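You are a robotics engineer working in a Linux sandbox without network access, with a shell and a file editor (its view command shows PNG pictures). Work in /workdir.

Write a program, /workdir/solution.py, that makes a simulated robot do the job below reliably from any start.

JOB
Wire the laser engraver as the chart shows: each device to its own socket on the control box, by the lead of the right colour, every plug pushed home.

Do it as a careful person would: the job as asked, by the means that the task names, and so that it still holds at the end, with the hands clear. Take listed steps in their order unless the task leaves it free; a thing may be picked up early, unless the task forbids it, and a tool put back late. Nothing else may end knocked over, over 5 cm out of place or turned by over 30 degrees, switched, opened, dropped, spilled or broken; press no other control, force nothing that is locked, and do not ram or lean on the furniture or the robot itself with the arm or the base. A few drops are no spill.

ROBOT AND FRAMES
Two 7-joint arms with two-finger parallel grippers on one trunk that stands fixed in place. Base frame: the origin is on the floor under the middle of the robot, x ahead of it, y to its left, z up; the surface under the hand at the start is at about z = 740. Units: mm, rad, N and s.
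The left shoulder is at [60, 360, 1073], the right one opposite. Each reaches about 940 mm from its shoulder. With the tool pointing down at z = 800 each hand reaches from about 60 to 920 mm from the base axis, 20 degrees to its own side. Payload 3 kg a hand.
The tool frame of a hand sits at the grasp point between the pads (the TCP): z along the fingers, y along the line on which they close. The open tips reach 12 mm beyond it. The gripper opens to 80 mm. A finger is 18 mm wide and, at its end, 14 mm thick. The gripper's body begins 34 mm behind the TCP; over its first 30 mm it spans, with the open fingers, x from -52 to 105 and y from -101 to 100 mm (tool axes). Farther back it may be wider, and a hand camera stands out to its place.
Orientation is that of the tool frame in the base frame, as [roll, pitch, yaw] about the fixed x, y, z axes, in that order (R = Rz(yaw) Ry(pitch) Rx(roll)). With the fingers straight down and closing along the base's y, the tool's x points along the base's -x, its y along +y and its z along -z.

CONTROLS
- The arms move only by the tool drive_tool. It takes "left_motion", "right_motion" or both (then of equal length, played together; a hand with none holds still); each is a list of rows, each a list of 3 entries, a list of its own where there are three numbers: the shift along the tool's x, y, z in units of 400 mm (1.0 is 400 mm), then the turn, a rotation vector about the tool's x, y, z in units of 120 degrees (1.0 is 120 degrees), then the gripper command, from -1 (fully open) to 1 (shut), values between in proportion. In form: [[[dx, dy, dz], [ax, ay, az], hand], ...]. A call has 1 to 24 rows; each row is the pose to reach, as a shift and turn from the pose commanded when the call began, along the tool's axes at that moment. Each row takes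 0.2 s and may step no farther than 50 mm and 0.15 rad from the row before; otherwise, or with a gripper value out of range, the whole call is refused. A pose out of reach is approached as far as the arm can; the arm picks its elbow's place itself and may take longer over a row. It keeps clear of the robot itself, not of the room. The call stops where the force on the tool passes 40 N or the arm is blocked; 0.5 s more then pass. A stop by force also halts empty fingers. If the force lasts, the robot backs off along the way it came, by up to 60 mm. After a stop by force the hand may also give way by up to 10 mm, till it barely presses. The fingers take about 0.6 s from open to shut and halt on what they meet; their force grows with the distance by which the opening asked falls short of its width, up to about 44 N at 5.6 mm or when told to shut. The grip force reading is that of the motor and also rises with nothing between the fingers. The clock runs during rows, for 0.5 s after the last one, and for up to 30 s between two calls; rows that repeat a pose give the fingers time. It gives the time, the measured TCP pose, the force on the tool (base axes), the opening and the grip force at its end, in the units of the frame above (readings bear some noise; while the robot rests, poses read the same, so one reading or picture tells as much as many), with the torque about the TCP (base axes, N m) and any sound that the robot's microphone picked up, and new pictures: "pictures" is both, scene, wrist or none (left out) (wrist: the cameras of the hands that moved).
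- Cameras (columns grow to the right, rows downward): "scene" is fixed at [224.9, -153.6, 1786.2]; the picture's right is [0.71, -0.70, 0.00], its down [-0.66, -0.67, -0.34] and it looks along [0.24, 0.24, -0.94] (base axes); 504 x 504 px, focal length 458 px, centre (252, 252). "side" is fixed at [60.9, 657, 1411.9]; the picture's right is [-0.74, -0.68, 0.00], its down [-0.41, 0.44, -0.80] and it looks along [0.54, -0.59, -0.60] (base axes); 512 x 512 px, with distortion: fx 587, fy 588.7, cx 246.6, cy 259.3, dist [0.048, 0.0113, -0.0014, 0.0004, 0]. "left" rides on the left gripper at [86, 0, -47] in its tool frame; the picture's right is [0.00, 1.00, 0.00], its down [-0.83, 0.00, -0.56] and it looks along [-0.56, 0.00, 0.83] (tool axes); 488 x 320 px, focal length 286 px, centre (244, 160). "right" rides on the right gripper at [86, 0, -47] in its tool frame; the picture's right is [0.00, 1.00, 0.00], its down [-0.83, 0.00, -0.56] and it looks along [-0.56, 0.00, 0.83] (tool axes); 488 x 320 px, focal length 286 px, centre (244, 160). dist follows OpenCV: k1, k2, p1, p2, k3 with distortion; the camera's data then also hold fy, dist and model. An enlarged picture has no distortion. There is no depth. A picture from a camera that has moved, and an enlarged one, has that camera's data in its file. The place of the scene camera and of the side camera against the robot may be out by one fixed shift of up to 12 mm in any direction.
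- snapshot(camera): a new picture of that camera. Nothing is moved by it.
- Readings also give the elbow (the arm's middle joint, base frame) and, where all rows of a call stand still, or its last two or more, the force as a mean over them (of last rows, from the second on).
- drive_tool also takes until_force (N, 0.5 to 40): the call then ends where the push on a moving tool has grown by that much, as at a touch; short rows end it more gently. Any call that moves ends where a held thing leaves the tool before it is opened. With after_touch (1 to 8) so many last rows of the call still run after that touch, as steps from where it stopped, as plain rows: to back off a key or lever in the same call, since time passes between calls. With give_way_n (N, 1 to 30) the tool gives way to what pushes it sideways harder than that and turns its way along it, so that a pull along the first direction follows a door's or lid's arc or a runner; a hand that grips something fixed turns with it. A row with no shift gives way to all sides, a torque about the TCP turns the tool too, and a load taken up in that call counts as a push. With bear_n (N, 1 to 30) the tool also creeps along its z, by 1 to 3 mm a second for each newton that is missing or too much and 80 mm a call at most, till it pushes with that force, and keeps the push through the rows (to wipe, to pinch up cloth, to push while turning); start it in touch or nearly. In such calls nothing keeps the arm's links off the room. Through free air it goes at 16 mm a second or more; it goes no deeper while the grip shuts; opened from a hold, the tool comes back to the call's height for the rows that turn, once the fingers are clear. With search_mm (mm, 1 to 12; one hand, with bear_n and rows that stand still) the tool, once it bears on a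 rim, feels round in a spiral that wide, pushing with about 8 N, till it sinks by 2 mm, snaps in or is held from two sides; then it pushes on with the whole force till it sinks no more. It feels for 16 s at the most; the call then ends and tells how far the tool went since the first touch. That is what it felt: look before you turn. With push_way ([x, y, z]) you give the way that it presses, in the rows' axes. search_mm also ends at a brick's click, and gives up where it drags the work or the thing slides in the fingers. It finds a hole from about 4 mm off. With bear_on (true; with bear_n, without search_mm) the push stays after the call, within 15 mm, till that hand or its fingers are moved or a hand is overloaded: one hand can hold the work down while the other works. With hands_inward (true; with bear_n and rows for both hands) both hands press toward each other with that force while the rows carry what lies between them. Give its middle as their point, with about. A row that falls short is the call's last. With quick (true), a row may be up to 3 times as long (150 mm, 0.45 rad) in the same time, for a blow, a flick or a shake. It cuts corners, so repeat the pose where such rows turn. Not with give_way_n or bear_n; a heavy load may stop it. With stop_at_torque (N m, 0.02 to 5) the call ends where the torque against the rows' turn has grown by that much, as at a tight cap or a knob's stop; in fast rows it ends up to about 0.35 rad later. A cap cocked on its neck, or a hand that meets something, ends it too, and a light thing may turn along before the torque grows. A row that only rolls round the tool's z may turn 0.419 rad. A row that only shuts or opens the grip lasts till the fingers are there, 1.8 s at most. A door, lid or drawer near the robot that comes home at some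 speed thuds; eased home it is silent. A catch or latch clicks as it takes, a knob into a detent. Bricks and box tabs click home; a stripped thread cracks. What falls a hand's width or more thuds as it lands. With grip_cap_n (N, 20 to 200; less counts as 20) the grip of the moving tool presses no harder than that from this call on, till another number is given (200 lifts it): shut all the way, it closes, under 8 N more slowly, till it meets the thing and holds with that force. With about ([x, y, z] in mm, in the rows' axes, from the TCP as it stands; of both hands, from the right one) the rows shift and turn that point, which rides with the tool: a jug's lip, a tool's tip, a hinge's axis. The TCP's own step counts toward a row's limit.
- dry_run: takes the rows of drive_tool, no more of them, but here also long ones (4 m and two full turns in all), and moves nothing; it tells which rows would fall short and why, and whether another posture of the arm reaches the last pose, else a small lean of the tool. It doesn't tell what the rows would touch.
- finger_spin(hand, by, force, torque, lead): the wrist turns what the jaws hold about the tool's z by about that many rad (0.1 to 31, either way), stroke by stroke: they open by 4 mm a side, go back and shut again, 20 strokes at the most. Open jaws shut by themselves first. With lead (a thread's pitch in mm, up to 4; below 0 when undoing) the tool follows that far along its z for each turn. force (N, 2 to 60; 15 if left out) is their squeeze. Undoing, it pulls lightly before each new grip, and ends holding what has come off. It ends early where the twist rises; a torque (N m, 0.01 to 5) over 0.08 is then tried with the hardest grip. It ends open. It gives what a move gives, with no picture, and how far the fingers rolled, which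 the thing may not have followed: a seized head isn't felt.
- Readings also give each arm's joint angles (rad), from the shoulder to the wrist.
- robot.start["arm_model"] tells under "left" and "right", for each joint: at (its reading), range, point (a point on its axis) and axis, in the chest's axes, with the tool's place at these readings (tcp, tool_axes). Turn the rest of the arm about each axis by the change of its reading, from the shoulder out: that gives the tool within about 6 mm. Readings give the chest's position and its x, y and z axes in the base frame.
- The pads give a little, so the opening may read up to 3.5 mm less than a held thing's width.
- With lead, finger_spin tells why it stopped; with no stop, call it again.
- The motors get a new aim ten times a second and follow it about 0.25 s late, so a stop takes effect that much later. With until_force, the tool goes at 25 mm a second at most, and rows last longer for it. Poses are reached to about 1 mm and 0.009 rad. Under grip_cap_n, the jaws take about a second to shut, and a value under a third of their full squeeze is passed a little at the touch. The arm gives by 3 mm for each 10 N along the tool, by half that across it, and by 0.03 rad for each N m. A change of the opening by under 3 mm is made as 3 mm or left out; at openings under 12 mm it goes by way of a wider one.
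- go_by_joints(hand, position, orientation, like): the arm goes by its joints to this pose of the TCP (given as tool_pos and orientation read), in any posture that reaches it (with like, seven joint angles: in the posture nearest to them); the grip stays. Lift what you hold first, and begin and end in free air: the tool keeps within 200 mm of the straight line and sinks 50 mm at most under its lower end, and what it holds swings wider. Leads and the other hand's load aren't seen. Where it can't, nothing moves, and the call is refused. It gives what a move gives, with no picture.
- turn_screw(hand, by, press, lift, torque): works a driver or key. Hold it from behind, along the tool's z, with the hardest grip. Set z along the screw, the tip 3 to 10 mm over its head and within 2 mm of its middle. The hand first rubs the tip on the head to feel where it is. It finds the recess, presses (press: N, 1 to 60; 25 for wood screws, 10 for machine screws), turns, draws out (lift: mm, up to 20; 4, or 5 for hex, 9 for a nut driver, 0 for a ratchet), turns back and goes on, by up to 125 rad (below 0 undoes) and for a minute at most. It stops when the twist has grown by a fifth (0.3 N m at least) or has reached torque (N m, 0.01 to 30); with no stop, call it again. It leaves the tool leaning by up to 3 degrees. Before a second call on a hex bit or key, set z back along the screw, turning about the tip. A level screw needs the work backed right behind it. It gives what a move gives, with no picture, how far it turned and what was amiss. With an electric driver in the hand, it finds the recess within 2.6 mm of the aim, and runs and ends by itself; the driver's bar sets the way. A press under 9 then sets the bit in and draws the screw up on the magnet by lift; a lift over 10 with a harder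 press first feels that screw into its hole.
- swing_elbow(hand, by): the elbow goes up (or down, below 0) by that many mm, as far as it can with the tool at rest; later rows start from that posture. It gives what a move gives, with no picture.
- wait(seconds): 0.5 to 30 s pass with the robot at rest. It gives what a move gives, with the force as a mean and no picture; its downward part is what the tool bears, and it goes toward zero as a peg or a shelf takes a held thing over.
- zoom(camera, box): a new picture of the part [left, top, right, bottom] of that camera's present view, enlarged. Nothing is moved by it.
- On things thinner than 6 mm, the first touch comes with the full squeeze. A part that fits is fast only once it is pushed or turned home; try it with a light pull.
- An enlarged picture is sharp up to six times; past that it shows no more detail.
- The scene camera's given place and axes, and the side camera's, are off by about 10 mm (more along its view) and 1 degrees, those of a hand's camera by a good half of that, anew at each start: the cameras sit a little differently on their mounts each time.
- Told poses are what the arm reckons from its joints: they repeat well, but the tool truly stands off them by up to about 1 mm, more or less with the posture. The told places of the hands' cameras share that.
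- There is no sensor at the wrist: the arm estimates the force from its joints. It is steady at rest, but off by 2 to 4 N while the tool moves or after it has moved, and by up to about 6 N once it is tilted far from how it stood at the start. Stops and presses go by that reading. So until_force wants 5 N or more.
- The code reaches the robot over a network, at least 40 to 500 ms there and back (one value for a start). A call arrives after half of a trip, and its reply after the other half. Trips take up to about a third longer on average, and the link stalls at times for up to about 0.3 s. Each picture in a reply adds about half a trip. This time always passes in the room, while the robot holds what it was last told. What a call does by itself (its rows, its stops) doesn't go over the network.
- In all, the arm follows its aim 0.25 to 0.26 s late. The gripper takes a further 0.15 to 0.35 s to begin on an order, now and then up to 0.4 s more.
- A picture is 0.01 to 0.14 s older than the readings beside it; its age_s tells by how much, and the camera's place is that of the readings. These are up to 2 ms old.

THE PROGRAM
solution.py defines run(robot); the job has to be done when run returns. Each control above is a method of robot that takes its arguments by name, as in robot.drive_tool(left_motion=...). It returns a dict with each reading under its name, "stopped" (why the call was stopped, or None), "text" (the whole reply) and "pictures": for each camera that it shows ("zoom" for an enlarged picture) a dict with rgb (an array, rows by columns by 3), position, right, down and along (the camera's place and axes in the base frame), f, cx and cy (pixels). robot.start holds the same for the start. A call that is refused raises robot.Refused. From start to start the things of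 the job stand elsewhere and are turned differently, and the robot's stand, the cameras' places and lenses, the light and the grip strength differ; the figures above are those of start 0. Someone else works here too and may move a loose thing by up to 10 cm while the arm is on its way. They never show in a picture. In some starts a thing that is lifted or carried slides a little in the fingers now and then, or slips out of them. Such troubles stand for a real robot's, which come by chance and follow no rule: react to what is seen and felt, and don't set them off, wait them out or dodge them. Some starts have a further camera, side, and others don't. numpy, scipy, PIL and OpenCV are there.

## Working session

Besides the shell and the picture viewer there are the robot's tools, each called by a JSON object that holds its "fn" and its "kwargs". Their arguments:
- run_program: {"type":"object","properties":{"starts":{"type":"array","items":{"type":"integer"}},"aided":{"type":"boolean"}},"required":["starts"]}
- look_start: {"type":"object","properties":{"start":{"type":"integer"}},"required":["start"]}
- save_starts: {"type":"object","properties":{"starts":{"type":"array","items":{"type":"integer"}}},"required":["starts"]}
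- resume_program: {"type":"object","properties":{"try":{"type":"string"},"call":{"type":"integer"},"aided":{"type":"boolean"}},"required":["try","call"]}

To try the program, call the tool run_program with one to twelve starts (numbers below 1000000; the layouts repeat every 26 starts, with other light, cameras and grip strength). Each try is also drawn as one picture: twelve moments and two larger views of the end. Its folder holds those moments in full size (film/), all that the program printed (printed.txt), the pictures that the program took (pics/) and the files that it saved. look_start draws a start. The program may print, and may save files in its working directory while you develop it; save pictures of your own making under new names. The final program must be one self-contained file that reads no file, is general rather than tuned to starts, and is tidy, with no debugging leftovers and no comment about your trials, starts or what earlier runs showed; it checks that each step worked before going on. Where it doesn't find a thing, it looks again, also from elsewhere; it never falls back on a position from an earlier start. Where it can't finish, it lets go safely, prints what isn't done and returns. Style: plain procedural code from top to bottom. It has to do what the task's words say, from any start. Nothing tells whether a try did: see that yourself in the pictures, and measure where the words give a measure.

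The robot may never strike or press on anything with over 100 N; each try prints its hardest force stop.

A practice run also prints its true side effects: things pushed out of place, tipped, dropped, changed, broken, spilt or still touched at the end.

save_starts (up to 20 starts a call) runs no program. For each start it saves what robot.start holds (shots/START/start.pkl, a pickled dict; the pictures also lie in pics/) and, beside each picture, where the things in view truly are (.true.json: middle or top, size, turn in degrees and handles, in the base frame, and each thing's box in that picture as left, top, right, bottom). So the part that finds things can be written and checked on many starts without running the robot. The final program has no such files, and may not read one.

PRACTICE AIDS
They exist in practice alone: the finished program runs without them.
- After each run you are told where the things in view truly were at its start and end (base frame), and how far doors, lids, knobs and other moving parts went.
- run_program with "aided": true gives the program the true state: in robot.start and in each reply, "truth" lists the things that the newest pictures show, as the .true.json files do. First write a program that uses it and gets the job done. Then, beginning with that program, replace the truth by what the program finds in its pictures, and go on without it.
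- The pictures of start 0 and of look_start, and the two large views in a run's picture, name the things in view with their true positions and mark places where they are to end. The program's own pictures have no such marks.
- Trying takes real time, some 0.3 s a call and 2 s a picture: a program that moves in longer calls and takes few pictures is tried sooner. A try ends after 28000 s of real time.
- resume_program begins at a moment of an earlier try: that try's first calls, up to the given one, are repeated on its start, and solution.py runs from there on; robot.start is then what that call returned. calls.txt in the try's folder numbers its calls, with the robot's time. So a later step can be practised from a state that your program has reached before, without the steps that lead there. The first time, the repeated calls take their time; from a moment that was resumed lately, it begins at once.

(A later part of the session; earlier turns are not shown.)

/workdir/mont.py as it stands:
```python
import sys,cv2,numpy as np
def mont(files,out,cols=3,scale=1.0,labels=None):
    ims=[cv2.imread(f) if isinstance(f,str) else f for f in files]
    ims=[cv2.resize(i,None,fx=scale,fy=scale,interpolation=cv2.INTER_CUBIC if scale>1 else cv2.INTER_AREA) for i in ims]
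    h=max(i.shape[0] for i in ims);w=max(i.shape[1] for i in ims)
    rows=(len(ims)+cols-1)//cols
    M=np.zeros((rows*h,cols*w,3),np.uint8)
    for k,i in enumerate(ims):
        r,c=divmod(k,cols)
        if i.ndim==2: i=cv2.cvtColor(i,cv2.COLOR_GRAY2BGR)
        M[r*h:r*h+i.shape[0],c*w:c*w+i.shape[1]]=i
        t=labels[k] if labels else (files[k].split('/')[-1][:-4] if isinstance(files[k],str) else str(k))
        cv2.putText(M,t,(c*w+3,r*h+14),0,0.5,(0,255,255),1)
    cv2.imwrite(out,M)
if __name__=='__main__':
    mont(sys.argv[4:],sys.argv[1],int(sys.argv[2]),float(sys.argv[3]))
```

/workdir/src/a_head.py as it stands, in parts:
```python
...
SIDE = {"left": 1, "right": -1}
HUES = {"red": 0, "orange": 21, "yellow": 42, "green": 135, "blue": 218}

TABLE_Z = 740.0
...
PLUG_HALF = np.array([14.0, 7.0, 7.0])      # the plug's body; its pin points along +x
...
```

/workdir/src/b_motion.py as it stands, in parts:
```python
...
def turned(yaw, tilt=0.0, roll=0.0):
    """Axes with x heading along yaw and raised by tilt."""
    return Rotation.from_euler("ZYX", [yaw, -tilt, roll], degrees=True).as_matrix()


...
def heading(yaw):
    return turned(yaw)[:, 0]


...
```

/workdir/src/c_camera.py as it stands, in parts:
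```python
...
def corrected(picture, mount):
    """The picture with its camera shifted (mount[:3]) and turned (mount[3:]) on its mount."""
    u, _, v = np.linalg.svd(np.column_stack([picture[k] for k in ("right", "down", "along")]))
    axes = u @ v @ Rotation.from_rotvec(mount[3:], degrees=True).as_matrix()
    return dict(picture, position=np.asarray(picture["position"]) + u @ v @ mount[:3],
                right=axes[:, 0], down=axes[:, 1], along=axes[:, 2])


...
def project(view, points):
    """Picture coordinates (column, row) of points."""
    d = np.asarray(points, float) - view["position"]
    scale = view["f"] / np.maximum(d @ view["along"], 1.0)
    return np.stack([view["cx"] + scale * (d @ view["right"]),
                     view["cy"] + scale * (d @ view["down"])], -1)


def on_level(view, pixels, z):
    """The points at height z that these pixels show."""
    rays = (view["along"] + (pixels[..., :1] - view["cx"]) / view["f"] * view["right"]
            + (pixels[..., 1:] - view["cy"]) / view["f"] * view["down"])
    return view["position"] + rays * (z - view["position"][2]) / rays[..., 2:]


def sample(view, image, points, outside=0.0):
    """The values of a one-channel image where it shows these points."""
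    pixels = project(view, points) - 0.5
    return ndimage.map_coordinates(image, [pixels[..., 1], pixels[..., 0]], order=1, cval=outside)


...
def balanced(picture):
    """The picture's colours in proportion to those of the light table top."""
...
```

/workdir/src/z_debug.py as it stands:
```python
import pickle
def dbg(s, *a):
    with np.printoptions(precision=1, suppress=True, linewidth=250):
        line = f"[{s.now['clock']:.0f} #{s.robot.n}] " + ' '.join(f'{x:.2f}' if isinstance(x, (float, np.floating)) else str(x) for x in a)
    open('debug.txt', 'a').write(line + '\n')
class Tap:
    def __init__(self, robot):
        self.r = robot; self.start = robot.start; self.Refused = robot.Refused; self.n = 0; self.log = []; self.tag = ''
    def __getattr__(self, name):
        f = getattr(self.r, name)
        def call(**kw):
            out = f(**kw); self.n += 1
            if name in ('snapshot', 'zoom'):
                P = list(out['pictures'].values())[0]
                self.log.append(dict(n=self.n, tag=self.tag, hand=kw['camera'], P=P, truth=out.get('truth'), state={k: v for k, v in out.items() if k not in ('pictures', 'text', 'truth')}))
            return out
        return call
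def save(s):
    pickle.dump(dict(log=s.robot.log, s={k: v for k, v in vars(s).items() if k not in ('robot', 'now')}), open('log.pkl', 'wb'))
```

View /workdir/v/a.png

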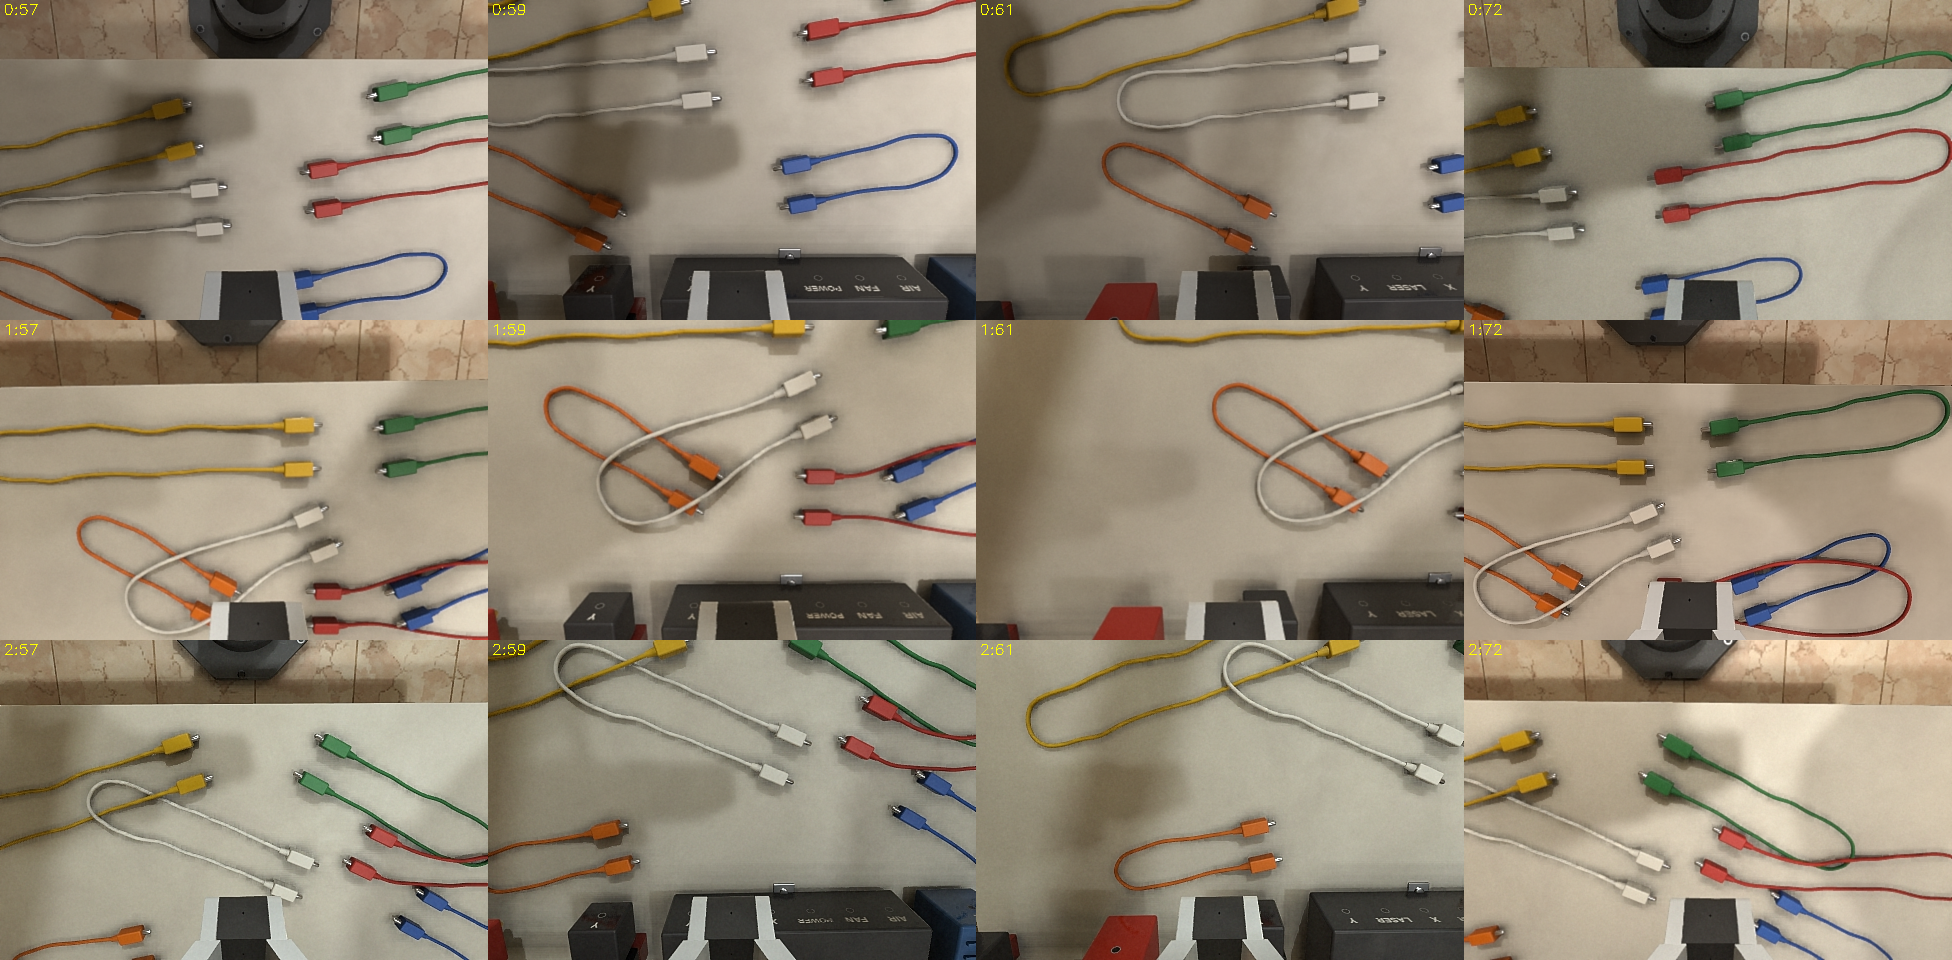

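```bash
cd /workdir && python3 - <<'E'
import pickle,cv2,glob
from mont import mont
ims=[];lab=[]
for f in sorted(glob.glob('runs/01[01]_*/log.pkl')):
    L=pickle.load(open(f,'rb'))['log']
    for e in L:
        if e['tag'] in('close',):
            im=e['P']['rgb'][...,::-1].copy(); print(im.shape,e['P']['f'],e['P']['cx'])
            ims.append(cv2.resize(im,(488,320)));lab.append(f"{f[14:-8]}:{e['n']}")
        if e['tag'] in('hover',):
            ims.append(e['P']['rgb'][...,::-1].copy());lab.append(f"{f[14:-8]}:{e['n']}")
mont(ims[:20],'v/a.png',4,1.0,lab)
E
```

```text
(320, 488, 3) 863.1 244.0
(320, 488, 3) 863.1 244.0
(320, 488, 3) 863.1 244.0
(320, 488, 3) 863.1 244.0
(320, 488, 3) 863.1 244.0
(320, 488, 3) 863.1 244.0
(320, 488, 3) 863.1 244.0
(320, 488, 3) 863.1 244.0
(320, 488, 3) 863.1 244.0
(320, 488, 3) 863.1 244.0
(320, 488, 3) 863.1 244.0
(320, 488, 3) 863.1 244.0
(320, 488, 3) 863.1 244.0
(320, 488, 3) 863.1 244.0
```

View /workdir/v/a.png

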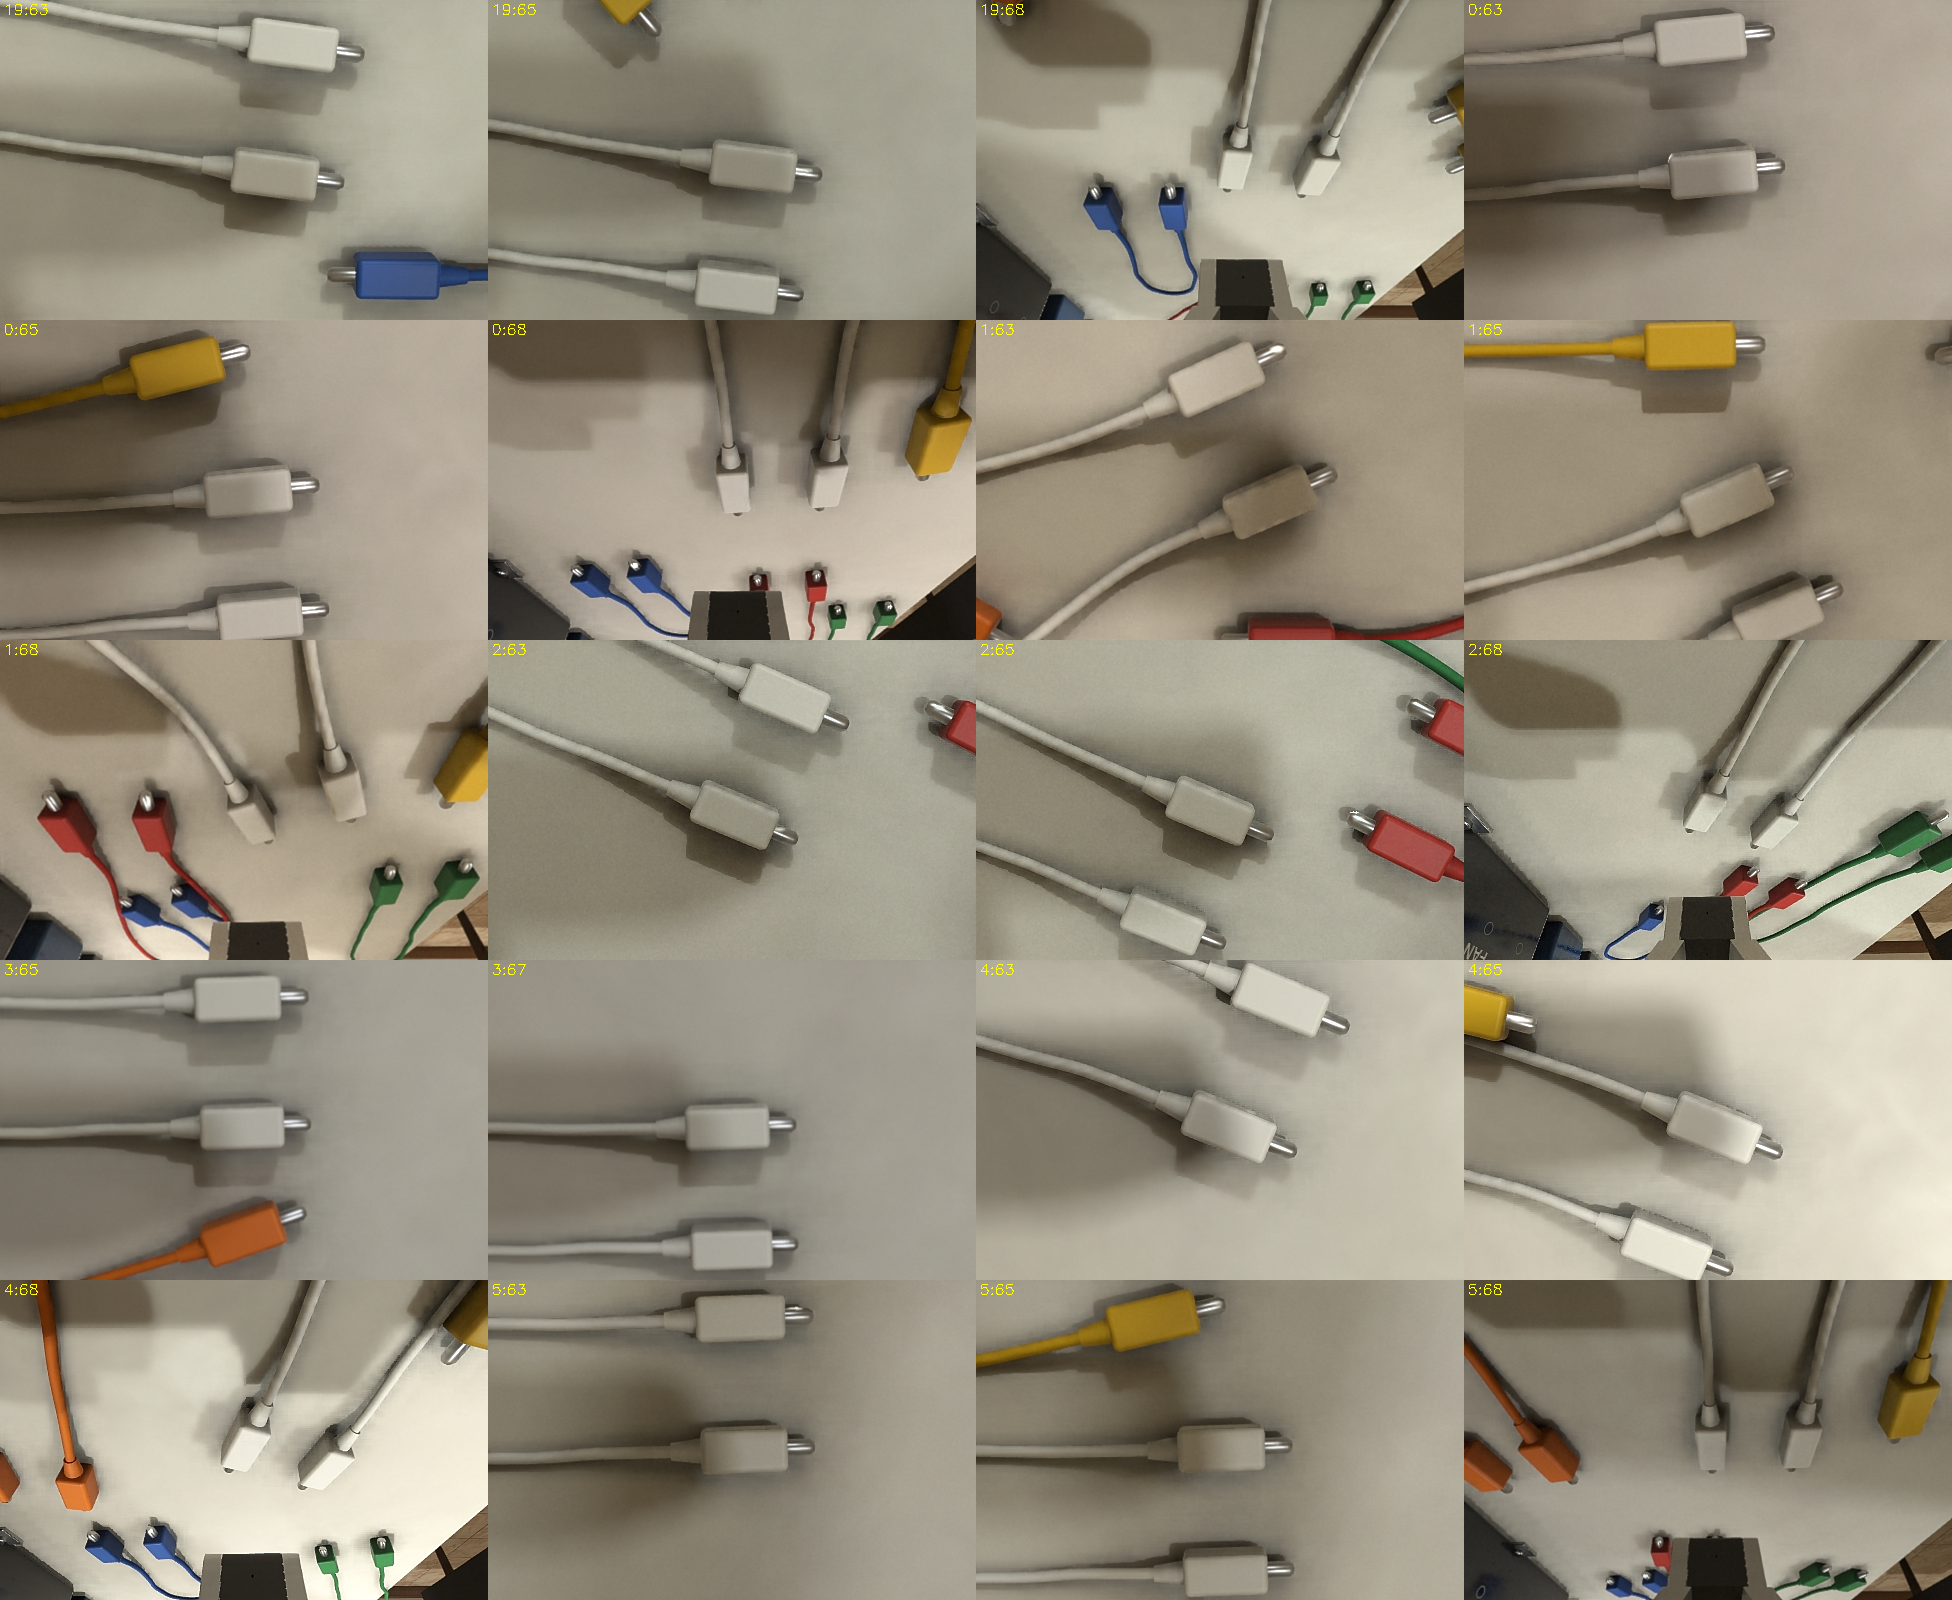

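```bash
cd /workdir && cat > lib.py <<'E'
import pickle,glob,cv2,numpy as np
from mont import mont
src=''.join(open(f).read() for f in sorted(glob.glob('src/[a-y]_*.py')))+open('src/z_debug.py').read()
exec(src)
def load(run):
    D=pickle.load(open(f'runs/{run}/log.pkl','rb'))
    for e in D['log']:
        if e['hand'] in D['s']['mount']: e['V']=corrected(e['P'],D['s']['mount'][e['hand']])
    return D
np.set_printoptions(precision=1,suppress=True,linewidth=200)
E
python3 - <<'E'
from lib import *
import collections
H=collections.defaultdict(list)
for f in sorted(glob.glob('runs/01[01]_*')):
    D=load(f[5:])
    for e in D['log']:
        if e['tag']!='survey': continue
        hsv=cv2.cvtColor(balanced(e['P']).astype(np.float32),cv2.COLOR_RGB2HSV)
        for t in e['truth'] or []:
            if t['name'].endswith('plug'):
                p=project(e['V'],np.array(t['centre'])+[0,0,7]).astype(int)
                if 5<p[0]<480 and 5<p[1]<250: H[t['name']].append(np.median(hsv[p[1]-2:p[1]+3,p[0]-2:p[0]+3].reshape(-1,3),0))
        m=(hsv[...,1]>0.6)&(hsv[...,0]>8)&(hsv[...,0]<32)
        m[:100]=0
        m=cv2.erode(m.astype(np.uint8),np.ones((7,7)))>0
        if m.sum()>20: H['orange?'].append(np.median(hsv[m],0))
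np.set_printoptions(precision=2)
for k,v in H.items():
    v=np.array(v); v[:,0]=(v[:,0]+60)%360-60
    print(k,len(v),*np.percentile(v,[0,5,50,95,100],axis=0).T)
print(D['log'][-3]['truth'][1])
E
```

```text
green plug 31 [134.6  134.68 140.11 144.68 146.12] [0.31 0.36 0.44 0.52 0.57] [0.43 0.45 0.7  0.86 0.97]
red plug 64 [-4.2  -1.97  0.27  3.74  4.61] [0.44 0.48 0.57 0.73 0.76] [0.47 0.61 0.93 1.12 1.16]
yellow plug 30 [42.43 43.03 45.56 47.01 47.66] [0.6  0.66 0.83 0.87 0.88] [0.48 0.54 0.86 1.11 1.12]
white plug 65 [ 28.71  37.56 205.26 226.21 236.16] [0.01 0.01 0.04 0.08 0.23] [0.55 0.7  1.04 1.29 1.39]
orange? 34 [20.95 21.51 24.48 25.65 25.83] [0.62 0.67 0.82 0.87 0.88] [0.48 0.58 0.96 1.15 1.2 ]
blue plug 43 [220.81 220.96 222.25 223.81 223.99] [0.48 0.53 0.61 0.73 0.73] [0.47 0.52 0.88 1.09 1.25]
{'name': 'blue plug', 'centre': [647.0, 37.0, 747.0], 'size': [14.0, 14.0, 48.0], 'yaw': -30.0, 'tilt': 90, 'foot_top_z': [740.0, 754.0]}
```

```bash
cd /workdir && python3 - <<'E'
import re
s=open('src/a_head.py').read()
s=s.replace('''HUES = {"red": 0, "orange": 21, "yellow": 42, "green": 135, "blue": 218}
''','''# Hue, its tolerance and the least saturation.
HUES = {"red": (-2, 15, 0.35), "orange": (23, 11, 0.45), "yellow": (47, 13, 0.45),
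        "green": (140, 45, 0.2), "blue": (222, 30, 0.3)}
''')
open('src/a_head.py','w').write(s)
E
cat > src/e_plugs.py <<'E'
# ---------------------------------------------------------------- finding plugs

def lead_masks(view):
    """For each lead, how surely each pixel has its colour, and the picture's brightness."""
    image = cv2.GaussianBlur(balanced(view), (0, 0), 0.6)
    hue, saturation, value = cv2.split(cv2.cvtColor(image, cv2.COLOR_RGB2HSV))
    masks = {colour: (np.clip(0.5 + (tolerance - abs((hue - middle + 180) % 360 - 180)) / 6, 0, 1)
                      * np.clip(0.5 + (saturation - least) / 0.2, 0, 1) * (value > 0.1))
             for colour, (middle, tolerance, least) in HUES.items()}
    masks["white"] = ((saturation < 0.33) & (value > 0.3)
                      & (masks["green"] < 0.5) & (masks["blue"] < 0.5)).astype(np.float32)
    return masks, np.log(image.mean(-1))


def level_grid(middle, reach, per_mm):
    """Points in a level square round the middle; columns go along x, rows along y."""
    x, y = np.meshgrid(*[np.arange(-reach * per_mm, reach * per_mm + 1) / per_mm] * 2)
    return middle + np.stack([x, y, 0 * x], -1)


def outlines(view, masks, brightness, colour, grid, per_mm):
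    """Maps of the lead's colour and of the edges round it, as if seen from straight above.

    A coloured plug is where its colour shows at the levels of both its top and its foot.
    A white plug stands out only by its top, which is brighter than what lies round it.
    """
    up = np.array([0, 0, PLUG_HALF[2] - 0.5])
    fill = sample(view, masks[colour], grid + up)
    if colour == "white":
        relief = sample(view, brightness, grid + up) / 0.12
        weight = ndimage.minimum_filter(fill, 3 * per_mm + 2)
    else:
        fill = relief = np.minimum(fill, sample(view, masks[colour], grid - up))
        weight = 1.0
    edges = [ndimage.gaussian_filter(relief, 0.7 * per_mm, order) * per_mm for order in ((0, 1), (1, 0))]
    return np.dstack([fill, *(edges / (np.hypot(*edges) + 0.15) * weight)]).astype(np.float32)


def plug_score(maps, yaw, per_mm):
    """For each place on maps that were turned by yaw, how well a plug's outline fits there."""
    def mean(image, length, width, along=0.0, across=0.0):
        size = [int(side * per_mm) // 2 * 2 + 1 for side in (length, width)]
        return np.roll(cv2.blur(image, size), (-round(across * per_mm), -round(along * per_mm)), (0, 1))

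    cos, sin, _ = heading(yaw).astype(np.float32)
    lengthwise = maps[..., 1] * cos + maps[..., 2] * sin
    crosswise = maps[..., 2] * cos - maps[..., 1] * sin
    sides = [-way * mean(crosswise, 24, 1, across=way * (PLUG_HALF[1] - 0.3)) for way in (1, -1)]
    ends = [-way * mean(lengthwise, 1, 12, along=way * (PLUG_HALF[0] - 0.3)) for way in (1, -1)]
    return (sum(sides) + 0.7 * sum(ends) + np.minimum(*sides) + 0.6 * np.minimum(*ends)) / 5 \
        * mean(maps[..., 0], 22, 9)


def best_fits(maps, grid, per_mm, yaws, least):
    """The places and yaws (either way round) at which plugs fit, the best first."""
    size = maps.shape[1::-1]
    scores = []
    for yaw in yaws:
        turn = cv2.getRotationMatrix2D(((size[0] - 1) / 2, (size[1] - 1) / 2), float(yaw), 1)
        score = plug_score(cv2.warpAffine(maps, turn, size), yaw, per_mm)
        scores.append(cv2.warpAffine(score, turn, size, flags=cv2.WARP_INVERSE_MAP | cv2.INTER_LINEAR))
    best, which = np.max(scores, 0), np.argmax(scores, 0)
    peaks = np.argwhere((best > least) & (best == ndimage.maximum_filter(best, 19 * per_mm)))
    return sorted(((best[i, j], grid[i, j], yaws[which[i, j]]) for i, j in peaks), key=lambda fit: -fit[0])
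E
cat > t_det.py <<'E'
from lib import *
import time,sys
ims=[];lab=[]
stat={}
for f in sorted(glob.glob('runs/01[01]_*')):
    D=load(f[5:])
    for e in D['log']:
        if e['tag']!='survey': continue
        V=e['V']; masks,br=lead_masks(V)
        mid=on_level(V,np.array([244.,140]),747.)
        grid=level_grid(mid,290,1)
        im=cv2.resize(V['rgb'][...,::-1],None,fx=2,fy=2)
        t0=time.time()
        for c in masks:
            maps=outlines(V,masks,br,c,grid,1)
            maps[grid[...,0]>D['s']['front']-2]=0
            fits=best_fits(maps,grid,1,np.arange(0,180,10),0.15)
            T=[np.array(t['centre']) for t in e['truth'] or [] if t['name']==c+' plug']
            hit=set()
            for sc,p,yaw in fits:
                d=[np.linalg.norm(p-t) for t in T]
                ok=len(d) and min(d)<6
                if ok: hit.add(int(np.argmin(d)))
                stat.setdefault((c,bool(ok)),[]).append(round(float(sc),2))
            for k,t in enumerate(T):
                if k not in hit:
                    stat.setdefault((c,'miss'),[]).append((f[14:],e['n'],project(V,t).astype(int).tolist()))
print(time.time()-t0)
for k in sorted(stat,key=str): print(k,len(stat[k]),sorted(stat[k]) if k[1] is not False else sorted(stat[k])[::-1][:30])
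E
python3 t_det.py
```

```text
1.8231201171875
('blue', 'miss') 20 [('0', 57, [298, 279]), ('0', 57, [304, 312]), ('0', 72, [197, 316]), ('1', 61, [595, 148]), ('1', 61, [602, 185]), ('19', 57, [288, 288]), ('19', 76, [-6, 128]), ('19', 76, [1, 171]), ('2', 61, [575, 177]), ('2', 61, [602, 143]), ('3', 63, [485, 194]), ('3', 63, [510, 159]), ('3', 72, [222, 307]), ('3', 72, [239, 277]), ('4', 61, [483, 187]), ('4', 61, [485, 146]), ('5', 61, [532, 160]), ('5', 61, [538, 197]), ('5', 72, [244, 284]), ('5', 72, [257, 315])]
('blue', False) 1 [0.2]
('blue', True) 64 [0.2, 0.2, 0.21, 0.22, 0.23, 0.27, 0.31, 0.32, 0.33, 0.35, 0.37, 0.37, 0.38, 0.38, 0.39, 0.42, 0.42, 0.42, 0.43, 0.44, 0.44, 0.46, 0.46, 0.46, 0.46, 0.48, 0.48, 0.48, 0.48, 0.49, 0.49, 0.5, 0.5, 0.5, 0.5, 0.5, 0.5, 0.51, 0.51, 0.51, 0.51, 0.52, 0.52, 0.52, 0.52, 0.52, 0.53, 0.53, 0.53, 0.53, 0.53, 0.54, 0.54, 0.54, 0.55, 0.55, 0.56, 0.56, 0.57, 0.59, 0.59, 0.61, 0.65, 0.66]
('green', 'miss') 49 [('0', 59, [408, -66]), ('0', 59, [412, -12]), ('0', 61, [599, -11]), ('0', 61, [601, -66]), ('0', 74, [267, -55]), ('0', 74, [275, -2]), ('0', 76, [68, -57]), ('0', 76, [84, -3]), ('1', 59, [410, -45]), ('1', 61, [607, 4]), ('1', 61, [612, -49]), ('1', 74, [261, -42]), ('1', 76, [69, -46]), ('19', 59, [465, 1]), ('19', 59, [466, -51]), ('19', 61, [650, 3]), ('19', 61, [659, -48]), ('19', 74, [332, -67]), ('19', 74, [335, -12]), ('19', 76, [126, -71]), ('19', 76, [137, -15]), ('2', 59, [340, -39]), ('2', 61, [494, 6]), ('2', 61, [523, -37]), ('2', 74, [192, 4]), ('2', 74, [213, -40]), ('2', 76, [6, 0]), ('2', 76, [22, -44]), ('3', 61, [419, 2]), ('3', 61, [442, -45]), ('3', 63, [599, 1]), ('3', 63, [628, -45]), ('3', 74, [297, 2]), ('3', 74, [316, -45]), ('3', 76, [109, 4]), ('3', 76, [122, -42]), ('4', 59, [344, -44]),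 ('4', 61, [542, -48]), ('4', 61, [548, 2]), ('4', 74, [206, -35]), ('4', 76, [14, -37]), ('5', 59, [361, 0]), ('5', 59, [382, -49]), ('5', 61, [551, -3]), ('5', 61, [579, -52]), ('5', 74, [229, 0]), ('5', 74, [246, -50]), ('5', 76, [34, -1]), ('5', 76, [45, -51])]
('green', False) 2 [0.25, 0.17]
('green', True) 35 [0.17, 0.17, 0.22, 0.22, 0.34, 0.36, 0.38, 0.39, 0.4, 0.4, 0.41, 0.42, 0.42, 0.43, 0.44, 0.45, 0.46, 0.47, 0.49, 0.5, 0.51, 0.52, 0.52, 0.52, 0.53, 0.53, 0.53, 0.55, 0.55, 0.55, 0.55, 0.55, 0.56, 0.57, 0.58]
('orange', False) 53 [0.55, 0.55, 0.55, 0.54, 0.54, 0.53, 0.52, 0.52, 0.51, 0.51, 0.51, 0.5, 0.5, 0.5, 0.5, 0.49, 0.49, 0.49, 0.49, 0.49, 0.49, 0.49, 0.48, 0.48, 0.47, 0.47, 0.47, 0.47, 0.46, 0.45]
('red', 'miss') 18 [('0', 61, [514, 76]), ('0', 61, [515, 29]), ('0', 76, [14, 36]), ('1', 61, [499, 193]), ('1', 61, [507, 152]), ('1', 72, [203, 298]), ('1', 72, [204, 265]), ('19', 61, [599, 95]), ('19', 61, [631, 56]), ('2', 61, [532, 107]), ('2', 61, [559, 70]), ('3', 63, [475, 88]), ('3', 76, [-4, 49]), ('4', 61, [596, 112]), ('4', 61, [606, 64]), ('5', 57, [294, 265]), ('5', 76, [-6, 106]), ('5', 76, [2, 150])]
('red', False) 1 [0.42]
('red', True) 66 [0.23, 0.25, 0.32, 0.33, 0.33, 0.35, 0.36, 0.37, 0.37, 0.38, 0.38, 0.39, 0.4, 0.4, 0.41, 0.41, 0.42, 0.42, 0.43, 0.44, 0.44, 0.44, 0.45, 0.45, 0.45, 0.45, 0.46, 0.46, 0.47, 0.47, 0.48, 0.48, 0.48, 0.49, 0.49, 0.49, 0.49, 0.49, 0.5, 0.5, 0.51, 0.51, 0.51, 0.52, 0.53, 0.53, 0.53, 0.53, 0.53, 0.54, 0.54, 0.54, 0.54, 0.55, 0.56, 0.56, 0.56, 0.56, 0.56, 0.57, 0.58, 0.59, 0.6, 0.61, 0.62, 0.65]
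('white', 'miss') 14 [('0', 76, [-106, 58]), ('0', 76, [-91, 104]), ('1', 61, [498, 61]), ('1', 61, [508, 103]), ('1', 76, [-5, 60]), ('19', 76, [-62, 44]), ('19', 76, [-57, 92]), ('2', 76, [0, 133]), ('3', 76, [-124, 125]), ('3', 76, [-112, 166]), ('4', 76, [-99, 84]), ('4', 76, [-93, 41]), ('5', 76, [-152, 64]), ('5', 76, [-138, 109])]
('white', False) 3403 [0.56, 0.55, 0.53, 0.51, 0.5, 0.5, 0.5, 0.49, 0.49, 0.48, 0.48, 0.48, 0.47, 0.47, 0.47, 0.47, 0.47, 0.47, 0.47, 0.46, 0.46, 0.46, 0.46, 0.46, 0.46, 0.46, 0.45, 0.45, 0.45, 0.45]
('white', True) 70 [0.27, 0.43, 0.49, 0.52, 0.54, 0.54, 0.59, 0.62, 0.63, 0.66, 0.66, 0.67, 0.68, 0.68, 0.69, 0.7, 0.71, 0.71, 0.72, 0.72, 0.72, 0.72, 0.72, 0.72, 0.73, 0.74, 0.74, 0.74, 0.74, 0.75, 0.75, 0.75, 0.75, 0.75, 0.75, 0.75, 0.75, 0.76, 0.76, 0.76, 0.76, 0.76, 0.76, 0.77, 0.77, 0.77, 0.78, 0.78, 0.78, 0.79, 0.79, 0.8, 0.8, 0.81, 0.81, 0.81, 0.82, 0.82, 0.82, 0.82, 0.82, 0.82, 0.82, 0.83, 0.84, 0.84, 0.85, 0.85, 0.86, 0.86]
('yellow', 'miss') 47 [('0', 59, [162, -45]), ('0', 61, [355, -43]), ('0', 74, [28, -37]), ('0', 76, [-166, -37]), ('0', 76, [-142, 13]), ('1', 59, [300, -45]), ('1', 61, [495, 3]), ('1', 61, [502, -49]), ('1', 74, [155, -44]), ('1', 76, [-37, -48]), ('1', 76, [-27, 3]), ('19', 59, [209, -16]), ('19', 59, [243, -45]), ('19', 61, [399, -13]), ('19', 61, [437, -42]), ('19', 74, [67, -29]), ('19', 74, [100, -59]), ('19', 76, [-133, -30]), ('19', 76, [-105, -61]), ('2', 59, [166, -42]), ('2', 61, [354, -41]), ('2', 74, [36, -45]), ('2', 76, [-157, -49]), ('2', 76, [-131, 0]), ('3', 61, [316, -8]), ('3', 61, [318, -60]), ('3', 63, [499, -9]), ('3', 63, [507, -61]), ('3', 74, [190, -60]), ('3', 74, [192, -8]), ('3', 76, [-4, -56]), ('3', 76, [4, -5]), ('4', 59, [124, -7]), ('4', 59, [132, -61]), ('4', 61, [317, -7]), ('4',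 61, [331, -62]), ('4', 74, [-1, 0]), ('4', 74, [1, -52]), ('4', 76, [-191, -54]), ('4', 76, [-187, -2]), ('5', 59, [121, -33]), ('5', 61, [315, -37]), ('5', 72, [1, 117]), ('5', 74, [-15, -31]), ('5', 74, [2, 18]), ('5', 76, [-213, -34]), ('5', 76, [-189, 16])]
('yellow', True) 37 [0.17, 0.19, 0.21, 0.24, 0.29, 0.29, 0.31, 0.36, 0.38, 0.41, 0.42, 0.44, 0.45, 0.45, 0.46, 0.47, 0.47, 0.47, 0.48, 0.49, 0.49, 0.49, 0.49, 0.51, 0.51, 0.52, 0.52, 0.52, 0.53, 0.53, 0.54, 0.54, 0.55, 0.55, 0.56, 0.56, 0.58]
```

```bash
cd /workdir && cat > t_det2.py <<'E'
from lib import *
ims=[];lab=[];fp=[]
for f in sorted(glob.glob('runs/01[01]_*')):
    D=load(f[5:])
    for e in D['log']:
        if e['tag']!='survey': continue
        V=e['V']; masks,br=lead_masks(V)
        mid=on_level(V,np.array([244.,140]),747.)
        grid=level_grid(mid,290,1)
        c='white'
        maps=outlines(V,masks,br,c,grid,1)
        maps[grid[...,0]>D['s']['front']-2]=0
        fits=best_fits(maps,grid,1,np.arange(0,180,10),0.3)
        T=[np.array(t['centre']) for t in e['truth'] or [] if t['name']==c+' plug']
        for sc,p,yaw in fits:
            d=[np.linalg.norm(p-t) for t in T]
            ok=len(d) and min(d)<6
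            if (not ok) or sc<0.6:
                u,v=project(V,p+[0,0,7]).astype(int)
                crop=cv2.copyMakeBorder(V['rgb'][...,::-1],40,40,40,40,0)[v:v+80,u:u+80]
                fp.append((sc+ok,crop,f"{'T' if ok else ''}{sc:.2f} {D['s']['front']-p[0]:.0f}"))
fp.sort(key=lambda t:-t[0])
print(len(fp))
mont([t[1] for t in fp[:72]],'v/a.png',12,2,[t[2] for t in fp[:72]])
E
python3 t_det2.py
```

```text
672
```

View /workdir/v/a.png

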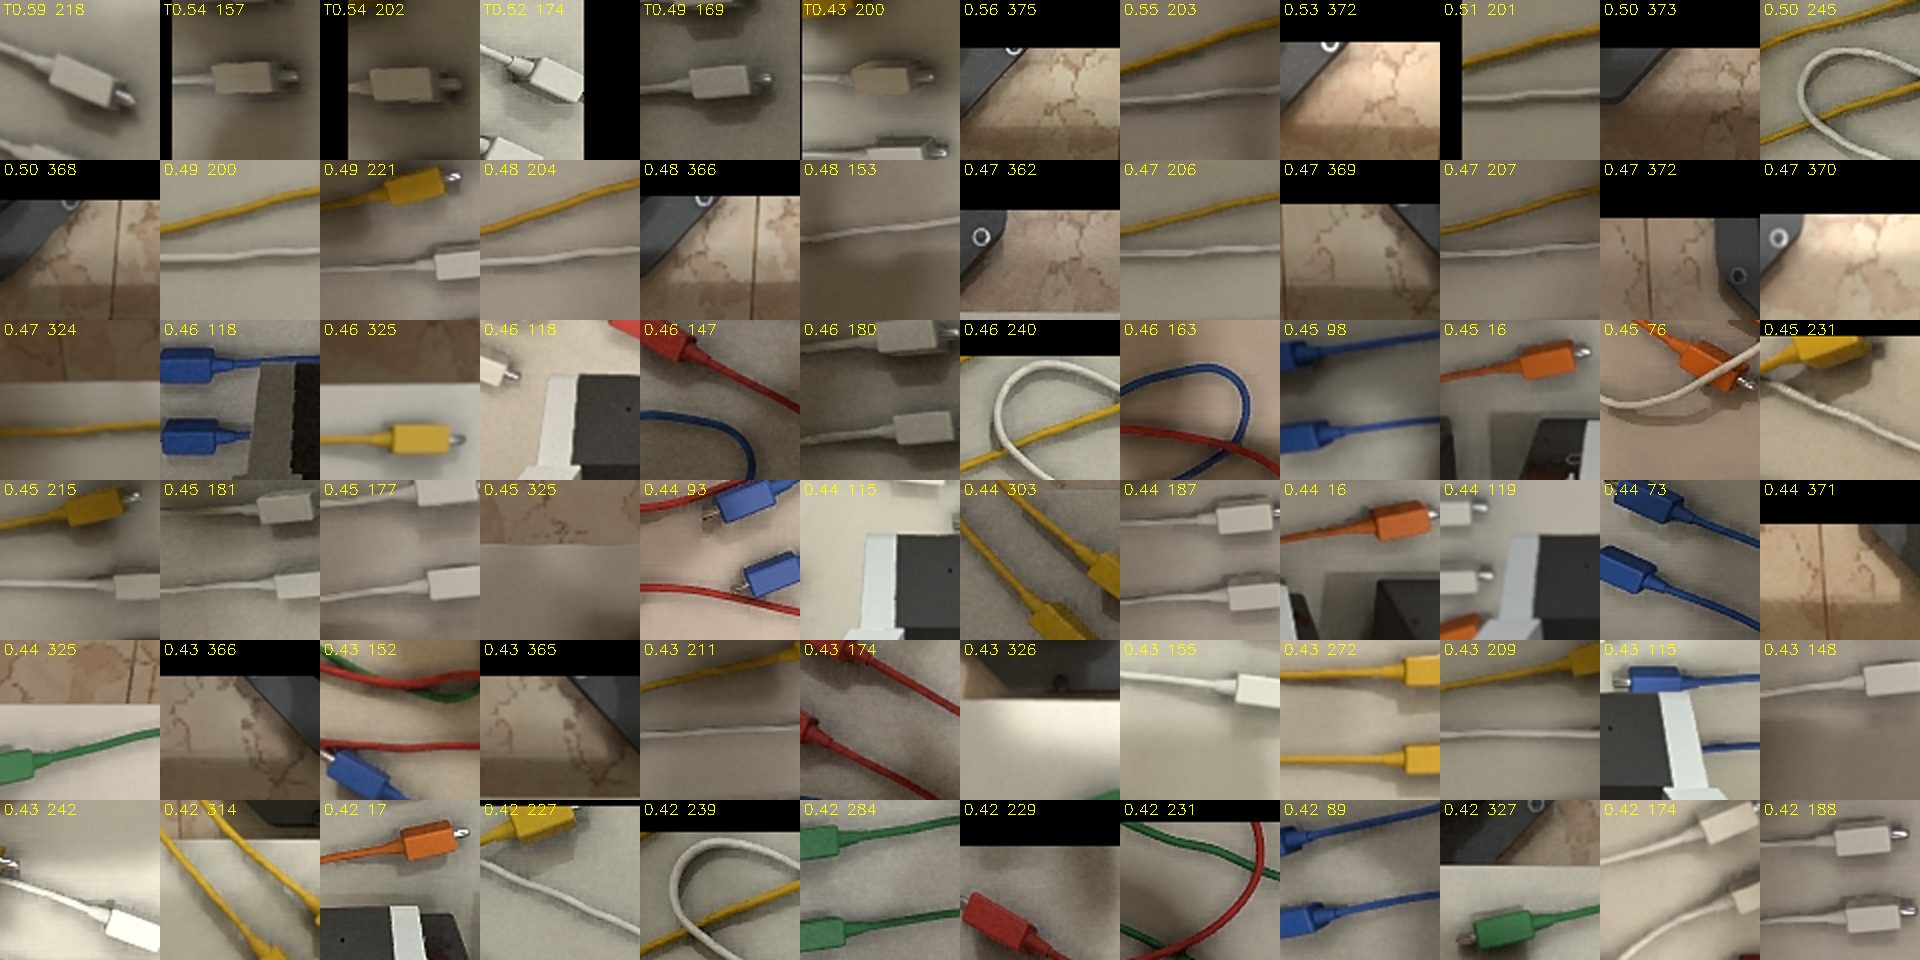

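```bash
cd /workdir && cat > t_det3.py <<'E'
from lib import *
rows=[]
def patch(V,img,p,yaw,xs,ys,z):
    x,y=np.meshgrid(xs,ys,indexing='ij')
    pts=p+np.stack([x,y,0*x+z],-1)@turned(yaw).T
    return sample(V,img,pts,outside=np.nan)
def feats(V,br,p,yaw):
    pin=patch(V,br,p,yaw,np.arange(17,25,.5),np.arange(-3.5,3.6,.5),0)
    top=np.median(patch(V,br,p,yaw,np.arange(-10,11,2.),np.arange(-4,5,2.),7))
    t=patch(V,br,p,yaw,np.arange(17,42,1.),np.arange(-9,9.1,1),0)
    ridge=(t[:,3:-3]-np.maximum(t[:,:-6],t[:,6:])).max(1)
    ridge2=(t[:,4:-4]-(t[:,:-8]+t[:,8:])/2).max(1)
    return [np.ptp(np.percentile(pin,[5,95])), top-np.percentile(pin,25), np.median(ridge[10:]), np.median(ridge2[10:]), np.median(ridge2[:7])]
np.set_printoptions(precision=2)
T_=[];F_=[]
for f in sorted(glob.glob('runs/01[01]_*')):
    D=load(f[5:])
    for e in D['log']:
        if e['tag'] not in ('survey','close'): continue
        V=e['V']; masks,br=lead_masks(V)
        mid=on_level(V,np.array([244.,140]),747.)
        grid=level_grid(mid,290 if e['tag']=='survey' else 80,1)
        c='white'
        maps=outlines(V,masks,br,c,grid,1)
        maps[grid[...,0]>D['s']['front']-2]=0
        maps[grid[...,0]<D['s']['front']-340]=0
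        fits=best_fits(maps,grid,1,np.arange(0,180,10),0.35)
        T=[np.array(t['centre']) for t in e['truth'] or [] if t['name']==c+' plug']
        for sc,p,yaw in fits:
            d=[np.linalg.norm(p-t) for t in T]
            ok=len(d) and min(d)<6
            a,b=feats(V,br,p,yaw),feats(V,br,p,yaw+180)
            if ok: T_.append([e['tag']=='close',sc]+a+b)
            else: F_+= [[e['tag']=='close',sc]+a+b,[e['tag']=='close',sc]+b+a]
T_=np.array(T_);F_=np.array(F_)
print('cols: score | pinrange pindark ridge ridge2 relief | same for the rear')
for z in (0,1):
    print(np.nanpercentile(T_[T_[:,0]==z][:,1:],[0,5,25,50,75,95,100],axis=0)); print()
print(np.nanpercentile(F_[:,1:],[0,5,25,50,75,95,99,100],axis=0),len(F_))
pickle.dump((T_,F_),open('v/f.pkl','wb'))
E
python3 t_det3.py
```

```text
cols: score | pinrange pindark ridge ridge2 relief | same for the rear
[[ 0.43  0.3   0.32 -0.02  0.    0.09  0.3   0.06  0.09  0.23  0.18]
 [ 0.54  0.38  0.36 -0.    0.01  0.12  0.33  0.14  0.14  0.27  0.28]
 [ 0.72  0.47  0.42  0.    0.01  0.19  0.38  0.3   0.23  0.32  0.36]
 [ 0.75  0.62  0.48  0.01  0.01  0.43  0.49  0.38  0.28  0.36  0.44]
 [ 0.8   0.75  0.52  0.01  0.02  0.56  0.66  0.51  0.33  0.42  0.5 ]
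 [ 0.85  1.06  0.64  0.01  0.02  0.72  0.96  0.69  0.4   0.57  0.58]
 [ 0.86  1.17  0.8   0.02  0.04  0.79  1.09  0.82  0.5   0.63  0.61]]

[[0.44 0.47 0.01 0.   0.   0.19 0.48 0.17 0.28 0.32 0.53]
 [0.48 0.53 0.2  0.   0.01 0.25 0.5  0.24 0.3  0.33 0.54]
 [0.58 0.69 0.33 0.01 0.01 0.29 0.59 0.37 0.36 0.49 0.59]
 [0.67 0.76 0.45 0.01 0.01 0.45 0.67 0.42 0.41 0.54 0.63]
 [0.72 0.84 0.5  0.01 0.02 0.62 0.79 0.56 0.46 0.65 0.74]
 [0.8  0.89 0.57 0.01 0.02 0.68 1.18 0.91 0.51 0.68 0.81]
 [0.83 0.91 0.61 0.01 0.02 0.74 1.25 1.08 0.53 0.7  0.83]]

[[ 0.35  0.01 -0.17 -0.11 -0.    0.    0.01 -0.17 -0.11 -0.    0.  ]
 [ 0.35  0.02 -0.06 -0.02  0.01  0.02  0.02 -0.06 -0.02  0.01  0.02]
 [ 0.37  0.06  0.01  0.    0.02  0.04  0.06  0.01  0.    0.02  0.04]
 [ 0.39  0.14  0.13  0.01  0.06  0.08  0.14  0.13  0.01  0.06  0.08]
 [ 0.42  0.4   0.37  0.02  0.18  0.17  0.4   0.37  0.02  0.18  0.17]
 [ 0.46  0.76  0.81  0.2   0.39  0.36  0.76  0.81  0.2   0.39  0.36]
 [ 0.5   1.04  1.07  0.41  0.62  0.61  1.04  1.07  0.41  0.62  0.61]
 [ 0.55  1.32  1.3   0.54  0.88  0.71  1.32  1.3   0.54  0.88  0.71]] 484
```

```bash
cd /workdir && python3 - <<'E'
from lib import *
D=load('011_start3')
L=[e for e in D['log'] if e['hand']=='right']
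ims=[e['P']['rgb'][...,::-1].copy() for e in L[6:12:2]]+[cv2.imread('runs/011_start3/pics/000_side.png') if glob.glob('runs/011_start3/pics/000_side.png') else cv2.imread('runs/011_start3/pics/000_scene.png')[100:420]]
mont(ims,'v/a.png',2,1.6)
print([(k.name,k.place) for k in D['s']['sockets']])
E
```

```text
[('AIR on the control box', array([765.3, 158.5, 780.8])), ('AIR on the device', array([765.3, 243.5, 780.8])), ('FAN on the control box', array([765.1, 118.6, 780.9])), ('FAN on the device', array([765.5, 348.5, 780.6])), ('POWER on the control box', array([765. ,  78.7, 781. ])), ('POWER on the device', array([765.9, 453.6, 780.3])), ('Y on the control box', array([764.7, -40.6, 781.2])), ('Y on the device', array([ 764.8, -130.6,  781.2])), ('LASER on the control box', array([764.9,  -0.6, 781. ])), ('LASER on the device', array([ 764.4, -255.6,  831.3])), ('X on the control box', array([764.9,  39.3, 781. ])), ('X on the device', array([ 764.5, -385.8,  831.1]))]
```

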